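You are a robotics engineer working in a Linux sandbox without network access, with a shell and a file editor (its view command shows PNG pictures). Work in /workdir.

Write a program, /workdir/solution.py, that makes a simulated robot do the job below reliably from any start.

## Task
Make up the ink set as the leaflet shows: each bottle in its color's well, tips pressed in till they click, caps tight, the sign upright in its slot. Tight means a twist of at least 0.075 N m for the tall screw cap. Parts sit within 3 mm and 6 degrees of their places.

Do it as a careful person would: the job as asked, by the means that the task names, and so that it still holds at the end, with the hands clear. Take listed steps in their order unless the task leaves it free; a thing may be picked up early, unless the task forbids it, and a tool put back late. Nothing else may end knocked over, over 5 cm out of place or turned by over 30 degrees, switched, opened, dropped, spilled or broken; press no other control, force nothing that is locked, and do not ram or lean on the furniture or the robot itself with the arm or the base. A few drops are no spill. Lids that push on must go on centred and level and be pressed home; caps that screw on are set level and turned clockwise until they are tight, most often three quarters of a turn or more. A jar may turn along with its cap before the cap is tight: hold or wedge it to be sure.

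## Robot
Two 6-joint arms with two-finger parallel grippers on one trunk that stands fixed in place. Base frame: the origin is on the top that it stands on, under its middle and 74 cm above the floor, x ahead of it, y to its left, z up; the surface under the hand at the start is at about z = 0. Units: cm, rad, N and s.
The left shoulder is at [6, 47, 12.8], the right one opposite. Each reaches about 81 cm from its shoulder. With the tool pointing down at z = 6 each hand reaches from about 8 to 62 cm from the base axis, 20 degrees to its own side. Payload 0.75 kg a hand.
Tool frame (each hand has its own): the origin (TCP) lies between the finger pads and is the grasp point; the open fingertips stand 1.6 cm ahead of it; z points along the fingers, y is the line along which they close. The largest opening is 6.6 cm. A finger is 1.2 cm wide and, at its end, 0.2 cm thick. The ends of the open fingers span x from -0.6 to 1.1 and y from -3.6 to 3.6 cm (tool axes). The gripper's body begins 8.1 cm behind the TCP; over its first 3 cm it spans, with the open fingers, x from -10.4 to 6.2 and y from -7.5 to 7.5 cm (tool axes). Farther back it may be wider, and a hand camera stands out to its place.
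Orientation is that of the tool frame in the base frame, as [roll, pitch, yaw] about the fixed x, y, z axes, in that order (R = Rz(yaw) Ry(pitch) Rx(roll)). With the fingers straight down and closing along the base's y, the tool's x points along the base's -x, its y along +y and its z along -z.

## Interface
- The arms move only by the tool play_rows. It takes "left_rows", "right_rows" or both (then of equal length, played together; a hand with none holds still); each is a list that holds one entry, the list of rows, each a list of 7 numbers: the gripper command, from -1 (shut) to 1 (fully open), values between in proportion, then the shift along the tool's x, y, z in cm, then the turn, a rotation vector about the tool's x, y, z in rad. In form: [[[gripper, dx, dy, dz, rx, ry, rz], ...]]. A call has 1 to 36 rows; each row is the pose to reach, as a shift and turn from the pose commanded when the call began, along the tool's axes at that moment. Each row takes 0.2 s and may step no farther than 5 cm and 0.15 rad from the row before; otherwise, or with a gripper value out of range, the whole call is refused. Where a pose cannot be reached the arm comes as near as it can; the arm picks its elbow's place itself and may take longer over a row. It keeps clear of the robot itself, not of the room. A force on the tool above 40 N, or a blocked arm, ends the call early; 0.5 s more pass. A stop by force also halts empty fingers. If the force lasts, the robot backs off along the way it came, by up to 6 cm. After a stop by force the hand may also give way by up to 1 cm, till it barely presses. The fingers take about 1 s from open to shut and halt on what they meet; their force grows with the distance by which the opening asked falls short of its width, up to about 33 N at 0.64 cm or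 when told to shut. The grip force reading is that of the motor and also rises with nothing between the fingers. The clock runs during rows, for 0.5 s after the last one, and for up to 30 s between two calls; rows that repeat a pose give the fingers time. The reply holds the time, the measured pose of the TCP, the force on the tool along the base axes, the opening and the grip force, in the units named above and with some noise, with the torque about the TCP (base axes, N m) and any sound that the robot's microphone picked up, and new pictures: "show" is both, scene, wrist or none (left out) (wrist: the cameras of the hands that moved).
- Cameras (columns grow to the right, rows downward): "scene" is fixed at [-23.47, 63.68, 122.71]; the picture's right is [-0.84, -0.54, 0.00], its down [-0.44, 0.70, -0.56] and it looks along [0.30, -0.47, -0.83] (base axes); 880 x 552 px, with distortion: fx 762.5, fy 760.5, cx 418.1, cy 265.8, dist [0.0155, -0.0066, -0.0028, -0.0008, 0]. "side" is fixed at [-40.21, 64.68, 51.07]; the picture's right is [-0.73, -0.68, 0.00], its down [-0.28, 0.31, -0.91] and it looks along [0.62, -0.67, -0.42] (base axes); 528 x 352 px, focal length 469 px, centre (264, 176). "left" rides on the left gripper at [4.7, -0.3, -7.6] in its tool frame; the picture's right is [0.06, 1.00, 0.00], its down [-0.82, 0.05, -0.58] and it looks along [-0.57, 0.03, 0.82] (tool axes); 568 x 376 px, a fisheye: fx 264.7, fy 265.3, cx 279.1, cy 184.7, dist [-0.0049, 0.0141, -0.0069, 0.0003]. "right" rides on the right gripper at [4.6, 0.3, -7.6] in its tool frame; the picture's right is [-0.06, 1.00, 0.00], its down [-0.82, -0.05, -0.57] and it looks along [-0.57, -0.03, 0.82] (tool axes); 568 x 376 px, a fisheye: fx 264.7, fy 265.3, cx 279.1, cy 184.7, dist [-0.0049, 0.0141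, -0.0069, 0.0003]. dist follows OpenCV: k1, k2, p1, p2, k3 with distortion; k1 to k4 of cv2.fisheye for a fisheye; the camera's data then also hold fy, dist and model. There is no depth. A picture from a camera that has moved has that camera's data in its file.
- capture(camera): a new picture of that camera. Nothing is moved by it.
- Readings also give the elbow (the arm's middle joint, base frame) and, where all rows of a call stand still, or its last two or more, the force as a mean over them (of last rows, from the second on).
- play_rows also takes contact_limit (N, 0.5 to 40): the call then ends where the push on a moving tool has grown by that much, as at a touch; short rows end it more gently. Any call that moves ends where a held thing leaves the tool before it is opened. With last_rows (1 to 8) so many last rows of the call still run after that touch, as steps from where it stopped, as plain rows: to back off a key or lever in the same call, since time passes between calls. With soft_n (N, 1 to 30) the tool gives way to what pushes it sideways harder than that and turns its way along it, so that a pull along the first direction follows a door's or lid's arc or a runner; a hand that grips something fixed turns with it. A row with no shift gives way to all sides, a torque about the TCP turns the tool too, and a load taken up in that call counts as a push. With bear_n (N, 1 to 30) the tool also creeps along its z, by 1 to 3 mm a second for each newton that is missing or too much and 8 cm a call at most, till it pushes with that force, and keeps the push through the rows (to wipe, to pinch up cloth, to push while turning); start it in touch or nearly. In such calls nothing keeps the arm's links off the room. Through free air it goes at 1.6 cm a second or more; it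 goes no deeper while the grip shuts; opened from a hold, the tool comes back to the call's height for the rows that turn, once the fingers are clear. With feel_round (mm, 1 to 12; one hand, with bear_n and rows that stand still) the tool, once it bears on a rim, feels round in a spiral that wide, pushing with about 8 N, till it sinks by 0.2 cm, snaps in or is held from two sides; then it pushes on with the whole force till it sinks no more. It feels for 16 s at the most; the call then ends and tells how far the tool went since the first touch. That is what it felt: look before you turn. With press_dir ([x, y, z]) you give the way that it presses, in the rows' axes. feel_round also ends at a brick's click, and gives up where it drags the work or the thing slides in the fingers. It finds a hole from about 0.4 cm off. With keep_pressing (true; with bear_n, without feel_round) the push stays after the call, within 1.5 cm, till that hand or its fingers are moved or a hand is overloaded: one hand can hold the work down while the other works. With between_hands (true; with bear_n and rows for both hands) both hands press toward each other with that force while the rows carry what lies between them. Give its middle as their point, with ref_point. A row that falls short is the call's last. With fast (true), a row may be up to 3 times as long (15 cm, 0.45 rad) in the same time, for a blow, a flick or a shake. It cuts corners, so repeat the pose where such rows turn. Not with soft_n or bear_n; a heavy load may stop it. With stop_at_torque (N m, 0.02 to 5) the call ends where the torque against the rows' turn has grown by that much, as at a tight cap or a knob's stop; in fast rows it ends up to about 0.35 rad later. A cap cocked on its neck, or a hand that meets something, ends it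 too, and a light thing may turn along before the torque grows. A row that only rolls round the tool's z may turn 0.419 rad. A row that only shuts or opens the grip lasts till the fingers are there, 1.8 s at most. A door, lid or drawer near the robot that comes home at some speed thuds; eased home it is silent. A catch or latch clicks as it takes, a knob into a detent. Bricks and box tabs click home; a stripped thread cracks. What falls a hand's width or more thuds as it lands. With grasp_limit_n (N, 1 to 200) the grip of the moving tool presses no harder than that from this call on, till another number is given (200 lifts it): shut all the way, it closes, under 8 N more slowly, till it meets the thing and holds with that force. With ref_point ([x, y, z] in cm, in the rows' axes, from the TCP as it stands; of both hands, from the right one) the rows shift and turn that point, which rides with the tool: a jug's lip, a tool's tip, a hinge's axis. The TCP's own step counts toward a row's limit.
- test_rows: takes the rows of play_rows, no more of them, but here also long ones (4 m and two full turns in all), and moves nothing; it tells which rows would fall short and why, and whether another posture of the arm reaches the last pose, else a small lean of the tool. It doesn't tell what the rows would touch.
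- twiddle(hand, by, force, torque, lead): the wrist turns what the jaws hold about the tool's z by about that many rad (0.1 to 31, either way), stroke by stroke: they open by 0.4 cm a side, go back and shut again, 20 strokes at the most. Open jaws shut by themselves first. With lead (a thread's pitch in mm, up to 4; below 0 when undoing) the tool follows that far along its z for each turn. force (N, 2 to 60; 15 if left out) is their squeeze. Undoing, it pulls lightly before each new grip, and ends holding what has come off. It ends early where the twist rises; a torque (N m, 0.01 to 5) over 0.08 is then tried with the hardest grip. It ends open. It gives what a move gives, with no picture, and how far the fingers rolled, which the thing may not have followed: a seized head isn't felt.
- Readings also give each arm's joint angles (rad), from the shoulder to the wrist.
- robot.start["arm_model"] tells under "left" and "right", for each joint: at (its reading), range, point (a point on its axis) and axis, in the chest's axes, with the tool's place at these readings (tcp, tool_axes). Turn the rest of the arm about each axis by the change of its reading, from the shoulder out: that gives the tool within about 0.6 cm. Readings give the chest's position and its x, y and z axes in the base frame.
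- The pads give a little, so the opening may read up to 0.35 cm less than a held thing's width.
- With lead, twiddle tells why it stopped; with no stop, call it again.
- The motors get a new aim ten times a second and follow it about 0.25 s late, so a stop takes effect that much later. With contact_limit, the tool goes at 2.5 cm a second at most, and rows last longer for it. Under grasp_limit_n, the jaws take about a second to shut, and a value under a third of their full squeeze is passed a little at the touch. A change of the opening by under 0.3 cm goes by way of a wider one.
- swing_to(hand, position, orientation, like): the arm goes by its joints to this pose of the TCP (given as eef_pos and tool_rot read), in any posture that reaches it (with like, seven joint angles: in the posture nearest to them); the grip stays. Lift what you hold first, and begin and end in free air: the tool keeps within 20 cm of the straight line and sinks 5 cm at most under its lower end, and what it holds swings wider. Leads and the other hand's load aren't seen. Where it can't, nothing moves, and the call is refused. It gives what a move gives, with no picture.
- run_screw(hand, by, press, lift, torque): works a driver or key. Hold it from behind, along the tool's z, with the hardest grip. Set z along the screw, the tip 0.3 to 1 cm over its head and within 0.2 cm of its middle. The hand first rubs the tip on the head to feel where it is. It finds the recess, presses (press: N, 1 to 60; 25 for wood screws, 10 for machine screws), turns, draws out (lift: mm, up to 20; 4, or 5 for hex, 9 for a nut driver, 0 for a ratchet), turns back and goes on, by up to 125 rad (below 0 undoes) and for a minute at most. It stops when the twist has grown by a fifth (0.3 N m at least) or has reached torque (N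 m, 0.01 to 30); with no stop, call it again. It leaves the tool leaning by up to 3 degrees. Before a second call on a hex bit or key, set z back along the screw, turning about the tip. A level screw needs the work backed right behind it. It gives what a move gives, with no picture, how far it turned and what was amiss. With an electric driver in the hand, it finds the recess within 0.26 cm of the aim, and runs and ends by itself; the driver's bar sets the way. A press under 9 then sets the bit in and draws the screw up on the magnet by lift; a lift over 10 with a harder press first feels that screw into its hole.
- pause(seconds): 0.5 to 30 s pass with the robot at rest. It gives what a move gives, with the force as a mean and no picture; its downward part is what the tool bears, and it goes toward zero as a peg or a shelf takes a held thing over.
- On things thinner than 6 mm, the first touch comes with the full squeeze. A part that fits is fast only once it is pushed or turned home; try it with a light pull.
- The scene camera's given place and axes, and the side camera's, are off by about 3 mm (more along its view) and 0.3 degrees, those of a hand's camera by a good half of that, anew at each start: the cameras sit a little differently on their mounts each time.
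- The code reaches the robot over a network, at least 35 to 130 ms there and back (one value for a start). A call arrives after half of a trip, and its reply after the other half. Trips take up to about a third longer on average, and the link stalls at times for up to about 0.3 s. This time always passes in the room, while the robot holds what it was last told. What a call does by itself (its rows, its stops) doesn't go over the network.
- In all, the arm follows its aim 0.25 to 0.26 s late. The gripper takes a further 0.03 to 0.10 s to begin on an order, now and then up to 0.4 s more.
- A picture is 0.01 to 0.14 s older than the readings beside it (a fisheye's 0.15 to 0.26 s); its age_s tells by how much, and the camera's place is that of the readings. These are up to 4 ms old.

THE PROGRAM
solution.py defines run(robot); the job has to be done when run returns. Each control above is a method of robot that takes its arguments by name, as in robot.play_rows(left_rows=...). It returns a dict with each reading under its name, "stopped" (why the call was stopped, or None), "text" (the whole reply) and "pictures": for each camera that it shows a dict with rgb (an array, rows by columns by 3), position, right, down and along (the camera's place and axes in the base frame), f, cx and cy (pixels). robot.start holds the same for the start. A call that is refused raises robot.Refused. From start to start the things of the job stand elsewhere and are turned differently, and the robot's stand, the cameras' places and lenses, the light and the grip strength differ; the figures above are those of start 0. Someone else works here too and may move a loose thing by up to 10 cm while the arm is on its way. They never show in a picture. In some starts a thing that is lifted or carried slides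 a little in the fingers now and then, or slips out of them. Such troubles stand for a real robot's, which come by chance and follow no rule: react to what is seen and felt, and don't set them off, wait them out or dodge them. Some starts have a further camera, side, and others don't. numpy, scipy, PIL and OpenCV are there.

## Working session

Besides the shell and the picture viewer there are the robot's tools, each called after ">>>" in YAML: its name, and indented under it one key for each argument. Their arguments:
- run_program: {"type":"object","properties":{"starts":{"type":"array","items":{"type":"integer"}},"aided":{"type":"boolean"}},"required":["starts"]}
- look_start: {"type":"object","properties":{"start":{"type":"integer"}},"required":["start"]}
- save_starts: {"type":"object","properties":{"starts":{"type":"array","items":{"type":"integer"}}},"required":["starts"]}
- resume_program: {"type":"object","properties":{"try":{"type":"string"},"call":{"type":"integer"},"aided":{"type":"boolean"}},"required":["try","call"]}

Start 0 reads:
t: 0.0
left_eef_pos: [34.31, 8.97, 22.98]
left_tool_rot: [3.133, -0.009, 3.14]
left_wrist_force: [-0.2, -0.4, 1.3]
left_wrist_torque: [0.0, 0.0, -0.02]
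left_opening: 6.6
left_gripper_force: 0.2
left_joint angles: [0.93, 0.44, 0.0, 0.944, 0.002, 1.77, 0.929]
left_elbow: [16.79, 32.4, 37.41]
right_eef_pos: [31.46, -16.33, 23.1]
right_tool_rot: [-3.133, -0.005, -3.14]
right_wrist_force: [-0.4, -1.0, 0.2]
right_wrist_torque: [0.06, -0.02, -0.03]
right_opening: 6.6
right_gripper_force: 0.1
right_joint angles: [0.878, 0.141, 0.0, 1.382, 0.0, 1.628, 0.876]
right_elbow: [12.49, -39.19, 41.69]
chest position: [0.0, -0.0, 12.8]
chest axes: [[1.0, 0.0, 0.0], [0.0, 1.0, 0.0], [0.0, 0.0, 1.0]]
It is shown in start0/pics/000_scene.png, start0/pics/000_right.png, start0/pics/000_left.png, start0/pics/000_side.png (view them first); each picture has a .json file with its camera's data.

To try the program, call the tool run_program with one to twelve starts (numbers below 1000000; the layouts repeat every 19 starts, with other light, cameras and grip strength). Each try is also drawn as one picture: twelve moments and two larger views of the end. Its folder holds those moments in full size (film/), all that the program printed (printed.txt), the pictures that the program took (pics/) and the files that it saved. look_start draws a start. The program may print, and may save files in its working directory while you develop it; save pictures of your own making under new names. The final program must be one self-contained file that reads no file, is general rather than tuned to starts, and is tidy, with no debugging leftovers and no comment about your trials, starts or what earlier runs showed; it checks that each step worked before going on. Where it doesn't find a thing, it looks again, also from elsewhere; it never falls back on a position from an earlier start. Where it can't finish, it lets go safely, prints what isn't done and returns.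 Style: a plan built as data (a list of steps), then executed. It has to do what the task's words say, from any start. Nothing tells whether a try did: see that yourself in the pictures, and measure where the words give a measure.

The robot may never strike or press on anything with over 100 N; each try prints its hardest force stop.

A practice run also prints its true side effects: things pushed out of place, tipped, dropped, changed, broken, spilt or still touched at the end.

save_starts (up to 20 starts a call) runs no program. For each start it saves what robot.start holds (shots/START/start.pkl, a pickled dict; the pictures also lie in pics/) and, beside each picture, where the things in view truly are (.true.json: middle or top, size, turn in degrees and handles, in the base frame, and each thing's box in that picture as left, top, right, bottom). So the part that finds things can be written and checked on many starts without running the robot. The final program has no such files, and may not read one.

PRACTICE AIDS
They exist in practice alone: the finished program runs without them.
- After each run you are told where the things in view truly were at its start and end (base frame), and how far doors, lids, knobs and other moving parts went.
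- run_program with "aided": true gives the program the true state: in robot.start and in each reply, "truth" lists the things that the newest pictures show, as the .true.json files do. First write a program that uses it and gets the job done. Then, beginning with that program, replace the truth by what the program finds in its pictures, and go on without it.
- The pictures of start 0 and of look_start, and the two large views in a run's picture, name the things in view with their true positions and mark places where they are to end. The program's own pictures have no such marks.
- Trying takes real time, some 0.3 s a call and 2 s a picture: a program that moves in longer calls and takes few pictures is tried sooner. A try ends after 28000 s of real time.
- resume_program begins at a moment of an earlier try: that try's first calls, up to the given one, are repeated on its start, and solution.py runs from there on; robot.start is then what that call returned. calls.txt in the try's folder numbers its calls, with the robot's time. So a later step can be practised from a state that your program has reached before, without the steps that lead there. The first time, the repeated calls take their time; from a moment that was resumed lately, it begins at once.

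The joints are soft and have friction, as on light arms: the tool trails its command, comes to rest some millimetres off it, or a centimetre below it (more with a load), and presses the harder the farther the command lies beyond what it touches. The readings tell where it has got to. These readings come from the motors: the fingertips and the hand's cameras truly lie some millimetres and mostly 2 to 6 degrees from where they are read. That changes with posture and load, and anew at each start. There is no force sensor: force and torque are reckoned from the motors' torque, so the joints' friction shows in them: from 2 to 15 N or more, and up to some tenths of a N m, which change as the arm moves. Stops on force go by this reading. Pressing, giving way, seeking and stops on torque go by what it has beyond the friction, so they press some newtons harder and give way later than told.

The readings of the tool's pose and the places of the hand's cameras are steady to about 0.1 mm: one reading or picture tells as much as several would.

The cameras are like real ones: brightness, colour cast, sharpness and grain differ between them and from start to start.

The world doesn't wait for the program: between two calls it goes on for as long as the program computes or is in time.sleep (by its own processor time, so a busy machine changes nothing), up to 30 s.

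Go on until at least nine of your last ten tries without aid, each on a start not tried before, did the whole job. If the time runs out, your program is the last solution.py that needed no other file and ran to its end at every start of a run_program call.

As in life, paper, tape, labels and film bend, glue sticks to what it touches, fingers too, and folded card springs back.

```bash
cd /workdir; ls -laR . | head -50; cat start0/pics/*.json; nproc; free -g; python3 -c "import cv2, scipy, numpy; print(cv2.__version__, scipy.__version__, numpy.__version__)"; pip list 2>/dev/null | head -60
```

```text
.:
total 16
drwxr-xr-x  4 agent agent 4096 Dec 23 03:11 .
drwxr-xr-x 22 root  root  4096 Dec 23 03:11 ..
drwxr-xr-x  2 agent agent 4096 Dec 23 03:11 pics
drwxr-xr-x  3 agent agent 4096 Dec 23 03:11 start0

./pics:
total 8
drwxr-xr-x 2 agent agent 4096 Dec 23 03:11 .
drwxr-xr-x 4 agent agent 4096 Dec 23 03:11 ..

./start0:
total 12
drwxr-xr-x 3 agent agent 4096 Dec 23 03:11 .
drwxr-xr-x 4 agent agent 4096 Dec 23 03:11 ..
drwxr-xr-x 2 agent agent 4096 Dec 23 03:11 pics

./start0/pics:
total 1428
drwxr-xr-x 2 agent agent   4096 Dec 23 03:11 .
drwxr-xr-x 3 agent agent   4096 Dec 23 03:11 ..
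-rw-r--r-- 1 agent agent    269 Jan  1  1970 000_left.json
-rw-r--r-- 1 agent agent 302286 Jan  1  1970 000_left.png
-rw-r--r-- 1 agent agent    274 Jan  1  1970 000_right.json
-rw-r--r-- 1 agent agent 304598 Jan  1  1970 000_right.png
-rw-r--r-- 1 agent agent    278 Jan  1  1970 000_scene.json
-rw-r--r-- 1 agent agent 574549 Jan  1  1970 000_scene.png
-rw-r--r-- 1 agent agent    197 Jan  1  1970 000_side.json
-rw-r--r-- 1 agent agent 248827 Jan  1  1970 000_side.png
{"position": [29.73, 8.7, 30.69], "right": [-0.0576, 0.9983, 0.0098], "down": [0.8212, 0.0418, 0.569], "along": [0.5676, 0.0408, -0.8222], "f": 264.7, "cx": 279.1, "cy": 184.7, "fy": 265.3, "dist": [-0.0049, 0.0141, -0.0069, 0.0003], "model": "fisheye", "age_s": 0.242}{"position": [26.71, -15.98, 30.7], "right": [0.0584, 0.9983, -0.0082], "down": [0.8195, -0.0432, 0.5715], "along": [0.5701, -0.0402, -0.8207], "f": 264.7, "cx": 279.1, "cy": 184.7, "fy": 265.3, "dist": [-0.0049, 0.0141, -0.0069, 0.0003], "model": "fisheye", "age_s": 0.168}{"position": [-23.47, 63.68, 122.71], "right": [-0.8443, -0.5358, 0.0], "down": [-0.4444, 0.7002, -0.5588], "along": [0.2994, -0.4718, -0.8293], "f": 762.5, "cx": 418.1, "cy": 265.8, "fy": 760.5, "dist": [0.0155, -0.0066, -0.0028, -0.0008, 0], "model": "radial", "age_s": 0.049}{"position": [-40.21, 64.68, 51.07], "right": [-0.7329, -0.6804, 0.0], "down": [-0.2842, 0.3061, -0.9086], "along": [0.6182, -0.6659, -0.4177], "f": 469.3, "cx": 264.0, "cy": 176.0, "age_s": 0.054}2
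               total        used        free      shared  buff/cache   available
Mem:               3           0           3           0           0           3
Swap:              0           0           0
4.12.0 1.16.1 2.3.5
```

View /workdir/start0/pics/000_scene.png

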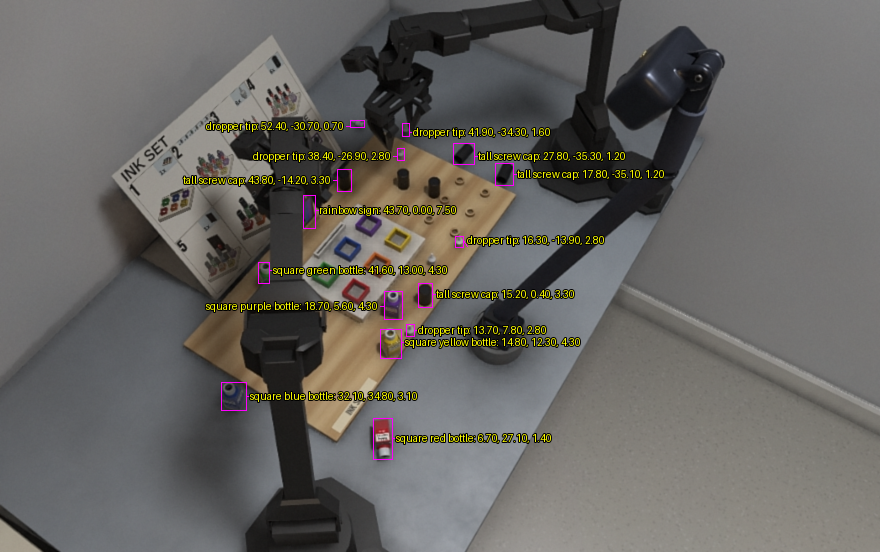

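View /workdir/start0/pics/000_right.png

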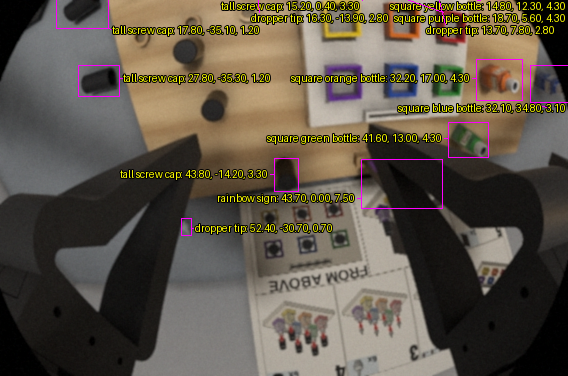

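View /workdir/start0/pics/000_left.png

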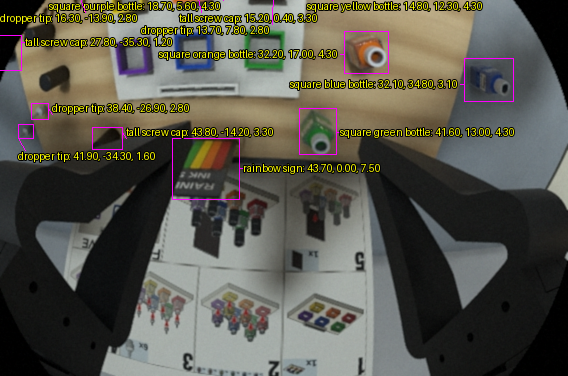

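View /workdir/start0/pics/000_side.png

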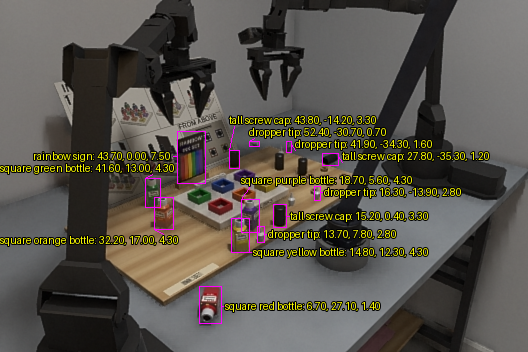

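>>> save_starts:
  starts: [0,1,2,3,4,5,6,7,8,9,10,11,12,13,14,15,16,17,18]

```text
shots/0: start.pkl, pics/000_scene.true.json, pics/000_right.true.json, pics/000_left.true.json, pics/000_side.true.json
shots/1: start.pkl, pics/000_scene.true.json, pics/000_right.true.json, pics/000_left.true.json, pics/000_side.true.json
shots/2: start.pkl, pics/000_scene.true.json, pics/000_right.true.json, pics/000_left.true.json, pics/000_side.true.json
shots/3: start.pkl, pics/000_scene.true.json, pics/000_right.true.json, pics/000_left.true.json, pics/000_side.true.json
shots/4: start.pkl, pics/000_scene.true.json, pics/000_right.true.json, pics/000_left.true.json, pics/000_side.true.json
shots/5: start.pkl, pics/000_scene.true.json, pics/000_right.true.json, pics/000_left.true.json, pics/000_side.true.json
shots/6: start.pkl, pics/000_scene.true.json, pics/000_right.true.json, pics/000_left.true.json, pics/000_side.true.json
shots/7: start.pkl, pics/000_scene.true.json, pics/000_right.true.json, pics/000_left.true.json, pics/000_side.true.json
shots/8: start.pkl, pics/000_scene.true.json, pics/000_right.true.json, pics/000_left.true.json, pics/000_side.true.json
shots/9: start.pkl, pics/000_scene.true.json, pics/000_right.true.json, pics/000_left.true.json, pics/000_side.true.json
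shots/10: start.pkl, pics/000_scene.true.json, pics/000_right.true.json, pics/000_left.true.json, pics/000_side.true.json
shots/11: start.pkl, pics/000_scene.true.json, pics/000_right.true.json, pics/000_left.true.json, pics/000_side.true.json
shots/12: start.pkl, pics/000_scene.true.json, pics/000_right.true.json, pics/000_left.true.json, pics/000_side.true.json
shots/13: start.pkl, pics/000_scene.true.json, pics/000_right.true.json, pics/000_left.true.json, pics/000_side.true.json
shots/14: start.pkl, pics/000_scene.true.json, pics/000_right.true.json, pics/000_left.true.json, pics/000_side.true.json
shots/15: start.pkl, pics/000_scene.true.json, pics/000_right.true.json, pics/000_left.true.json, pics/000_side.true.json
shots/16: start.pkl, pics/000_scene.true.json, pics/000_right.true.json, pics/000_left.true.json, pics/000_side.true.json
shots/17: start.pkl, pics/000_scene.true.json, pics/000_right.true.json, pics/000_left.true.json, pics/000_side.true.json
shots/18: start.pkl, pics/000_scene.true.json, pics/000_right.true.json, pics/000_left.true.json, pics/000_side.true.json
```

```bash
cd /workdir; ls shots/0 shots/0/pics; cat shots/0/pics/000_scene.true.json; echo; python3 -c "
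import pickle
s=pickle.load(open('shots/0/start.pkl','rb'))
for k,v in s.items():
    if k=='pictures':
        for c,p in v.items(): print(c,{a:(b.shape if a=='rgb' else b) for a,b in p.items()})
    else: print(k,v)
"
```

```text
shots/0:
pics
start.pkl

shots/0/pics:
000_left.json
000_left.png
000_left.true.json
000_right.json
000_right.png
000_right.true.json
000_scene.json
000_scene.png
000_scene.true.json
000_side.json
000_side.png
000_side.true.json
{"time_s": 0.0, "things": [{"name": "square red bottle", "centre": [6.7, 27.1, 1.4], "size": [2.8, 2.8, 6.2], "yaw": -142.0, "tilt": 90, "foot_top_z": [0.0, 2.8], "box": [373, 418, 392, 459]}, {"name": "square orange bottle", "centre": [32.2, 17.0, 4.3], "size": [2.8, 2.8, 6.2], "yaw": 25.0, "tilt": 0, "foot_top_z": [1.2, 7.4]}, {"name": "square yellow bottle", "centre": [14.8, 12.3, 4.3], "size": [2.8, 2.8, 6.2], "yaw": 62.0, "tilt": 0, "foot_top_z": [1.2, 7.4], "box": [380, 329, 401, 358]}, {"name": "square green bottle", "centre": [41.6, 13.0, 4.3], "size": [2.8, 2.8, 6.2], "yaw": -118.0, "tilt": 0, "foot_top_z": [1.2, 7.4], "box": [258, 262, 269, 283]}, {"name": "square blue bottle", "centre": [32.1, 34.8, 3.1], "size": [2.8, 2.8, 6.2], "yaw": 109.0, "tilt": 0, "foot_top_z": [0.0, 6.2], "box": [221, 382, 246, 410]}, {"name": "square purple bottle", "centre": [18.7, 5.6, 4.3], "size": [2.8, 2.8, 6.2], "yaw": -162.0, "tilt": 0, "foot_top_z": [1.2, 7.4], "box": [384, 291, 402, 319]}, {"name": "rainbow sign", "centre": [43.7, 0.0, 7.5], "size": [8.0, 0.3, 12.5], "yaw": -90.0, "tilt": 3, "foot_top_z": [1.2, 13.7], "box": [303, 195, 315, 228]}, {"name": "dropper tip", "centre": [52.4, -30.7, 0.7], "size": [1.5, 1.5, 3.2], "yaw": -84.0, "tilt": 90, "foot_top_z": [-0.3, 1.8], "box": [350, 120, 364, 127]}, {"name": "tall screw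 cap", "centre": [27.8, -35.3, 1.2], "size": [2.5, 2.5, 4.2], "yaw": 179.0, "tilt": 89, "foot_top_z": [-0.4, 2.8], "box": [453, 143, 474, 164]}, {"name": "dropper tip", "centre": [38.4, -26.9, 2.8], "size": [1.5, 1.5, 3.2], "yaw": 88.0, "tilt": 0, "foot_top_z": [1.2, 4.4], "box": [397, 148, 404, 160]}, {"name": "tall screw cap", "centre": [15.2, 0.4, 3.3], "size": [2.5, 2.5, 4.2], "yaw": 111.0, "tilt": 0, "foot_top_z": [1.2, 5.4], "box": [418, 283, 432, 307]}, {"name": "dropper tip", "centre": [16.3, -13.9, 2.8], "size": [1.5, 1.5, 3.2], "yaw": -81.0, "tilt": 0, "foot_top_z": [1.2, 4.4], "box": [455, 236, 463, 247]}, {"name": "tall screw cap", "centre": [17.8, -35.1, 1.2], "size": [2.5, 2.5, 4.2], "yaw": 11.0, "tilt": 89, "foot_top_z": [-0.5, 3.0], "box": [495, 163, 513, 185]}, {"name": "dropper tip", "centre": [13.7, 7.8, 2.8], "size": [1.5, 1.5, 3.2], "yaw": 30.0, "tilt": 0, "foot_top_z": [1.2, 4.4], "box": [406, 324, 414, 336]}, {"name": "tall screw cap", "centre": [43.8, -14.2, 3.3], "size": [2.5, 2.5, 4.2], "yaw": -12.0, "tilt": 0, "foot_top_z": [1.2, 5.4], "box": [337, 169, 351, 191]}, {"name": "dropper tip", "centre": [41.9, -34.3, 1.6], "size": [1.5, 1.5, 3.2], "yaw": -55.0, "tilt": 0, "foot_top_z": [0.0, 3.2], "box": [402, 123, 409, 136]}]}
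stopped None
text t: 0.0
left_eef_pos: [34.31, 8.97, 22.98]
left_tool_rot: [3.133, -0.009, 3.14]
left_wrist_force: [-0.2, -0.4, 1.3]
left_wrist_torque: [0.0, 0.0, -0.02]
left_opening: 6.6
left_gripper_force: 0.2
left_joint angles: [0.93, 0.44, 0.0, 0.944, 0.002, 1.77, 0.929]
left_elbow: [16.79, 32.4, 37.41]
right_eef_pos: [31.46, -16.33, 23.1]
right_tool_rot: [-3.133, -0.005, -3.14]
right_wrist_force: [-0.4, -1.0, 0.2]
right_wrist_torque: [0.06, -0.02, -0.03]
right_opening: 6.6
right_gripper_force: 0.1
right_joint angles: [0.878, 0.141, 0.0, 1.382, 0.0, 1.628, 0.876]
right_elbow: [12.49, -39.19, 41.69]
chest position: [0.0, -0.0, 12.8]
chest axes: [[1.0, 0.0, 0.0], [0.0, 1.0, 0.0], [0.0, 0.0, 1.0]]
t 0.0
left_eef_pos [34.31, 8.97, 22.98]
left_tool_rot [3.133, -0.009, 3.14]
left_wrist_force [-0.2, -0.4, 1.3]
left_wrist_torque [0.0, 0.0, -0.02]
left_opening 6.6
left_gripper_force 0.2
left_joint angles [0.93, 0.44, 0.0, 0.944, 0.002, 1.77, 0.929]
left_elbow [16.79, 32.4, 37.41]
right_eef_pos [31.46, -16.33, 23.1]
right_tool_rot [-3.133, -0.005, -3.14]
right_wrist_force [-0.4, -1.0, 0.2]
right_wrist_torque [0.06, -0.02, -0.03]
right_opening 6.6
right_gripper_force 0.1
right_joint angles [0.878, 0.141, 0.0, 1.382, 0.0, 1.628, 0.876]
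right_elbow [12.49, -39.19, 41.69]
chest position [0.0, -0.0, 12.8]
chest axes [[1.0, 0.0, 0.0], [0.0, 1.0, 0.0], [0.0, 0.0, 1.0]]
scene {'position': array([-23.47,  63.68, 122.71]), 'right': array([-0.8443, -0.5358,  0.    ]), 'down': array([-0.4444,  0.7002, -0.5588]), 'along': array([ 0.2994, -0.4718, -0.8293]), 'f': 762.5, 'cx': 418.1, 'cy': 265.8, 'fy': 760.5, 'dist': array([ 0.0155, -0.0066, -0.0028, -0.0008,  0.    ]), 'model': 'radial', 'age_s': 0.049, 'rgb': (552, 880, 3)}
right {'position': array([ 26.71, -15.98,  30.7 ]), 'right': array([ 0.0584,  0.9983, -0.0082]), 'down': array([ 0.8195, -0.0432,  0.5715]), 'along': array([ 0.5701, -0.0402, -0.8207]), 'f': 264.7, 'cx': 279.1, 'cy': 184.7, 'fy': 265.3, 'dist': array([-0.0049,  0.0141, -0.0069,  0.0003]), 'model': 'fisheye', 'age_s': 0.168, 'rgb': (376, 568, 3)}
left {'position': array([29.73,  8.7 , 30.69]), 'right': array([-0.0576,  0.9983,  0.0098]), 'down': array([0.8212, 0.0418, 0.569 ]), 'along': array([ 0.5676,  0.0408, -0.8222]), 'f': 264.7, 'cx': 279.1, 'cy': 184.7, 'fy': 265.3, 'dist': array([-0.0049,  0.0141, -0.0069,  0.0003]), 'model': 'fisheye', 'age_s': 0.242, 'rgb': (376, 568, 3)}
side {'position': array([-40.21,  64.68,  51.07]), 'right': array([-0.7329, -0.6804,  0.    ]), 'down': array([-0.2842,  0.3061, -0.9086]), 'along': array([ 0.6182, -0.6659, -0.4177]), 'f': 469.3, 'cx': 264.0, 'cy': 176.0, 'age_s': 0.054, 'rgb': (352, 528, 3)}
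arm_model {'left': {'at': [0.93078, 0.44, 0.0, 0.94492, 0.00157, 1.76941, 0.92817], 'range': [[-3.05433, 3.05433], [-1.81514, 1.22173], [0.0, 0.0], [0.03491, 3.10669], [-3.05433, 3.05433], [-1.8326, 2.19911], [-3.05433, 3.05433]], 'point': [[6.0, 47.0, -4.8], [6.0, 47.0, 0.0], [6.0, 47.0, 0.0], [16.85, 32.43, 24.61], [28.59, 16.66, 28.3], [34.46, 8.78, 30.15], [34.36, 8.88, 19.68]], 'axis': [[0.0, 0.0, -1.0], [0.8021, 0.5972, 0.0], [0.0, 0.0, 0.0], [0.8021, 0.5972, 0.0], [-0.5869, 0.7883, -0.1847], [0.8023, 0.597, -0.0016], [0.0089, -0.0094, 0.9999]], 'slides': [False, False, False, False, False, False, False], 'tcp': [34.29, 8.97, 10.18], 'tool_axes': [[-1.0, 0.0021, 0.0081], [0.0022, 1.0, 0.0093], [-0.0081, 0.0094, -0.9999]]}, 'right': {'at': [0.87825, 0.14085, 0.0, 1.383, -0.0007, 1.62822, 0.87598], 'range': [[-3.05433, 3.05433], [-1.81514, 1.22173], [0.0, 0.0], [0.03491, 3.10669], [-3.05433, 3.05433], [-1.8326, 2.19911], [-3.05433, 3.05433]], 'point': [[6.0, -47.0, -4.8], [6.0, -47.0, 0.0], [6.0, -47.0, 0.0], [12.45, -39.22, 28.87], [25.21, -23.84, 29.81], [31.59, -16.16, 30.28], [31.53, -16.25, 19.8]], 'axis': [[0.0, 0.0, 1.0], [-0.7696, 0.6385, 0.0], [0.0, 0.0, 0.0], [-0.7696, 0.6385, 0.0], [0.6378, 0.7688, 0.0469], [-0.7696, 0.6385, -0.0008], [-0.0061, -0.0085, -0.9999]], 'slides': [False, False, False, False, False, False, False], 'tcp': [31.48, -16.33, 10.3], 'tool_axes': [[-1.0, -0.0014, 0.0053], [-0.0014, 1.0, -0.0085], [-0.0053, -0.0085, -1.0]]}}
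```

```bash
cd /workdir; python3 --version; python3 -c "
import importlib.metadata as m
print([(d.metadata['Name'],d.version) for d in m.distributions()])"; which gcc g++ cc clang; lscpu | head -30; df -h /workdir /tmp
```

```text
Python 3.13.15
[('opencv-python-headless', '4.12.0.88'), ('PyOpenGL', '3.1.10'), ('scipy', '1.16.1'), ('pillow', '12.3.0'), ('fsspec', '2024.12.0'), ('numpy', '2.3.5'), ('absl-py', '2.2.2'), ('glfw', '2.10.0'), ('mujoco', '3.10.0'), ('etils', '1.12.0'), ('typing_extensions', '4.15.0'), ('importlib_resources', '6.4.4'), ('zipp', '3.21.0')]
Filesystem      Size  Used Avail Use% Mounted on
/dev/vda        252G  1.4G   80G   2% /
/dev/vda        252G  1.4G   80G   2% /which: no gcc in (/usr/local/sbin:/usr/local/bin:/usr/sbin:/usr/bin:/sbin:/bin)
which: no g++ in (/usr/local/sbin:/usr/local/bin:/usr/sbin:/usr/bin:/sbin:/bin)
which: no cc in (/usr/local/sbin:/usr/local/bin:/usr/sbin:/usr/bin:/sbin:/bin)
which: no clang in (/usr/local/sbin:/usr/local/bin:/usr/sbin:/usr/bin:/sbin:/bin)
bash: lscpu: command not found
```

```bash
cd /workdir; mkdir -p dev view; cat > dev/alltrue.py <<'E'
import json,glob,sys
def things(s):
    out={}
    for f in sorted(glob.glob(f'/workdir/shots/{s}/pics/*.true.json')):
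        for t in json.load(open(f))['things']:
            out[(t['name'],tuple(t.get('centre',t.get('top',[]))))]=t
    return sorted(out.values(),key=lambda t:t['name'])
if __name__=='__main__':
  for s in sys.argv[1:]:
    print('==',s)
    for t in things(s): print('  ',t['name'],t.get('centre'),t['yaw'],t['tilt'],t['size'] , {k:v for k,v in t.items() if k not in('name','centre','yaw','tilt','size','box','foot_top_z')} or '')
E
python3 dev/alltrue.py 0 1 2 3
```

```text
== 0
   dropper tip [52.4, -30.7, 0.7] -84.0 90 [1.5, 1.5, 3.2] 
   dropper tip [38.4, -26.9, 2.8] 88.0 0 [1.5, 1.5, 3.2] 
   dropper tip [16.3, -13.9, 2.8] -81.0 0 [1.5, 1.5, 3.2] 
   dropper tip [13.7, 7.8, 2.8] 30.0 0 [1.5, 1.5, 3.2] 
   dropper tip [41.9, -34.3, 1.6] -55.0 0 [1.5, 1.5, 3.2] 
   rainbow sign [43.7, 0.0, 7.5] -90.0 3 [8.0, 0.3, 12.5] 
   square blue bottle [32.1, 34.8, 3.1] 109.0 0 [2.8, 2.8, 6.2] 
   square green bottle [41.6, 13.0, 4.3] -118.0 0 [2.8, 2.8, 6.2] 
   square orange bottle [32.2, 17.0, 4.3] 25.0 0 [2.8, 2.8, 6.2] 
   square purple bottle [18.7, 5.6, 4.3] -162.0 0 [2.8, 2.8, 6.2] 
   square red bottle [6.7, 27.1, 1.4] -142.0 90 [2.8, 2.8, 6.2] 
   square yellow bottle [14.8, 12.3, 4.3] 62.0 0 [2.8, 2.8, 6.2] 
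   tall screw cap [27.8, -35.3, 1.2] 179.0 89 [2.5, 2.5, 4.2] 
   tall screw cap [15.2, 0.4, 3.3] 111.0 0 [2.5, 2.5, 4.2] 
   tall screw cap [17.8, -35.1, 1.2] 11.0 89 [2.5, 2.5, 4.2] 
   tall screw cap [43.8, -14.2, 3.3] -12.0 0 [2.5, 2.5, 4.2] 
== 1
   dropper tip [27.3, -33.4, 2.8] 166.0 0 [1.5, 1.5, 3.2] 
   dropper tip [51.1, -24.9, 2.8] -91.0 0 [1.5, 1.5, 3.2] 
   dropper tip [32.1, -32.2, 2.8] 150.0 0 [1.5, 1.5, 3.2] 
   dropper tip [20.4, -19.8, 2.8] 160.0 0 [1.5, 1.5, 3.2] 
   dropper tip [45.7, -41.2, 0.7] -180.0 90 [1.5, 1.5, 3.2] 
   rainbow sign [48.7, -5.0, 7.5] -90.0 3 [8.0, 0.3, 12.5] 
   square blue bottle [46.0, 30.8, 1.4] 174.0 90 [2.8, 2.8, 6.2] 
   square green bottle [32.8, 29.3, 3.1] -123.0 0 [2.8, 2.8, 6.2] 
   square orange bottle [44.4, 9.5, 4.3] -19.0 0 [2.8, 2.8, 6.2] 
   square purple bottle [12.0, 17.2, 1.4] 73.0 90 [2.8, 2.8, 6.2] 
   square red bottle [33.2, 15.9, 4.3] 170.0 0 [2.8, 2.8, 6.2] 
   square yellow bottle [21.4, 9.0, 4.3] -119.0 0 [2.8, 2.8, 6.2] 
   tall screw cap [22.1, -7.0, 3.3] 83.0 0 [2.5, 2.5, 4.2] 
   tall screw cap [13.6, -26.1, 2.1] -79.0 0 [2.5, 2.5, 4.2] 
   tall screw cap [50.1, -29.7, 3.3] -47.0 0 [2.5, 2.5, 4.2] 
   tall screw cap [31.8, -21.5, 3.3] 10.0 0 [2.5, 2.5, 4.2] 
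== 2
   dropper tip [36.4, -7.5, 2.8] 88.0 0 [1.5, 1.5, 3.2] 
   dropper tip [35.6, -28.2, 1.6] -105.0 0 [1.5, 1.5, 3.2] 
   dropper tip [4.0, -25.7, 0.8] 91.0 90 [1.5, 1.5, 3.2] 
   dropper tip [10.2, 5.6, 2.8] -17.0 0 [1.5, 1.5, 3.2] 
   dropper tip [13.1, -5.2, 2.8] -145.0 0 [1.5, 1.5, 3.2] 
   rainbow sign [38.7, 5.0, 7.5] -90.0 3 [8.0, 0.3, 12.5] 
   square blue bottle [27.4, 36.1, 4.3] 91.0 0 [2.8, 2.8, 6.2] 
   square green bottle [12.9, 31.6, 4.3] -64.0 0 [2.8, 2.8, 6.2] 
   square orange bottle [5.9, 26.2, 3.1] -32.0 0 [2.8, 2.8, 6.2] 
   square purple bottle [31.4, 40.7, 3.1] -156.0 0 [2.8, 2.8, 6.2] 
   square red bottle [30.8, 22.0, 4.3] 106.0 0 [2.8, 2.8, 6.2] 
   square yellow bottle [19.4, 39.2, 3.1] 119.0 0 [2.8, 2.8, 6.2] 
   tall screw cap [19.5, -29.8, 1.2] -2.0 89 [2.5, 2.5, 4.2] 
   tall screw cap [45.5, -19.6, 1.2] 80.0 89 [2.5, 2.5, 4.2] 
   tall screw cap [35.1, -14.8, 3.3] -41.0 0 [2.5, 2.5, 4.2] 
   tall screw cap [5.3, -18.8, 2.1] -75.0 0 [2.5, 2.5, 4.2] 
== 3
   dropper tip [18.4, -12.3, 2.8] -174.0 0 [1.5, 1.5, 3.2] 
   dropper tip [53.0, -22.2, 1.6] 127.0 0 [1.5, 1.5, 3.2] 
   dropper tip [16.7, -28.7, 1.6] -148.0 0 [1.5, 1.5, 3.2] 
   dropper tip [20.3, 8.5, 2.8] -169.0 0 [1.5, 1.5, 3.2] 
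   dropper tip [20.7, -28.1, 1.6] 58.0 0 [1.5, 1.5, 3.2] 
   rainbow sign [48.7, 5.0, 7.5] -90.0 3 [8.0, 0.3, 12.5] 
   square blue bottle [41.7, 26.5, 4.3] 71.0 0 [2.8, 2.8, 6.2] 
   square green bottle [57.3, 38.1, 1.4] 3.0 90 [2.8, 2.8, 6.2] 
   square orange bottle [25.9, 40.1, 3.1] 180.0 0 [2.8, 2.8, 6.2] 
   square purple bottle [36.7, 41.2, 1.4] -177.0 90 [2.8, 2.8, 6.2] 
   square red bottle [47.5, 13.9, 4.3] 2.0 0 [2.8, 2.8, 6.2] 
   square yellow bottle [43.4, 35.9, 4.3] 9.0 0 [2.8, 2.8, 6.2] 
   tall screw cap [32.3, -15.5, 3.3] 120.0 0 [2.5, 2.5, 4.2] 
   tall screw cap [49.2, -2.5, 3.3] -25.0 0 [2.5, 2.5, 4.2] 
   tall screw cap [32.9, -31.6, 2.1] 39.0 0 [2.5, 2.5, 4.2] 
   tall screw cap [40.2, -9.0, 3.3] 103.0 0 [2.5, 2.5, 4.2] 
```

```bash
cd /workdir; python3 -c "
import cv2,numpy as np
for k in range(0,20,4):
    ims=[cv2.imread(f'shots/{min(s,18)}/pics/000_scene.png') for s in range(k,k+4)]
    print([i.shape for i in ims])
    ims=[cv2.resize(i,(880,552)) for i in ims]
    cv2.imwrite(f'view/scenes{k}.jpg',np.vstack([np.hstack(ims[:2]),np.hstack(ims[2:])]),[1,92])
"
```

```text
[(552, 880, 3), (552, 880, 3), (552, 880, 3), (552, 880, 3)]
[(552, 880, 3), (552, 880, 3), (552, 880, 3), (552, 880, 3)]
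[(552, 880, 3), (552, 880, 3), (552, 880, 3), (552, 880, 3)]
[(552, 880, 3), (552, 880, 3), (552, 880, 3), (552, 880, 3)]
[(552, 880, 3), (552, 880, 3), (552, 880, 3), (552, 880, 3)]
```

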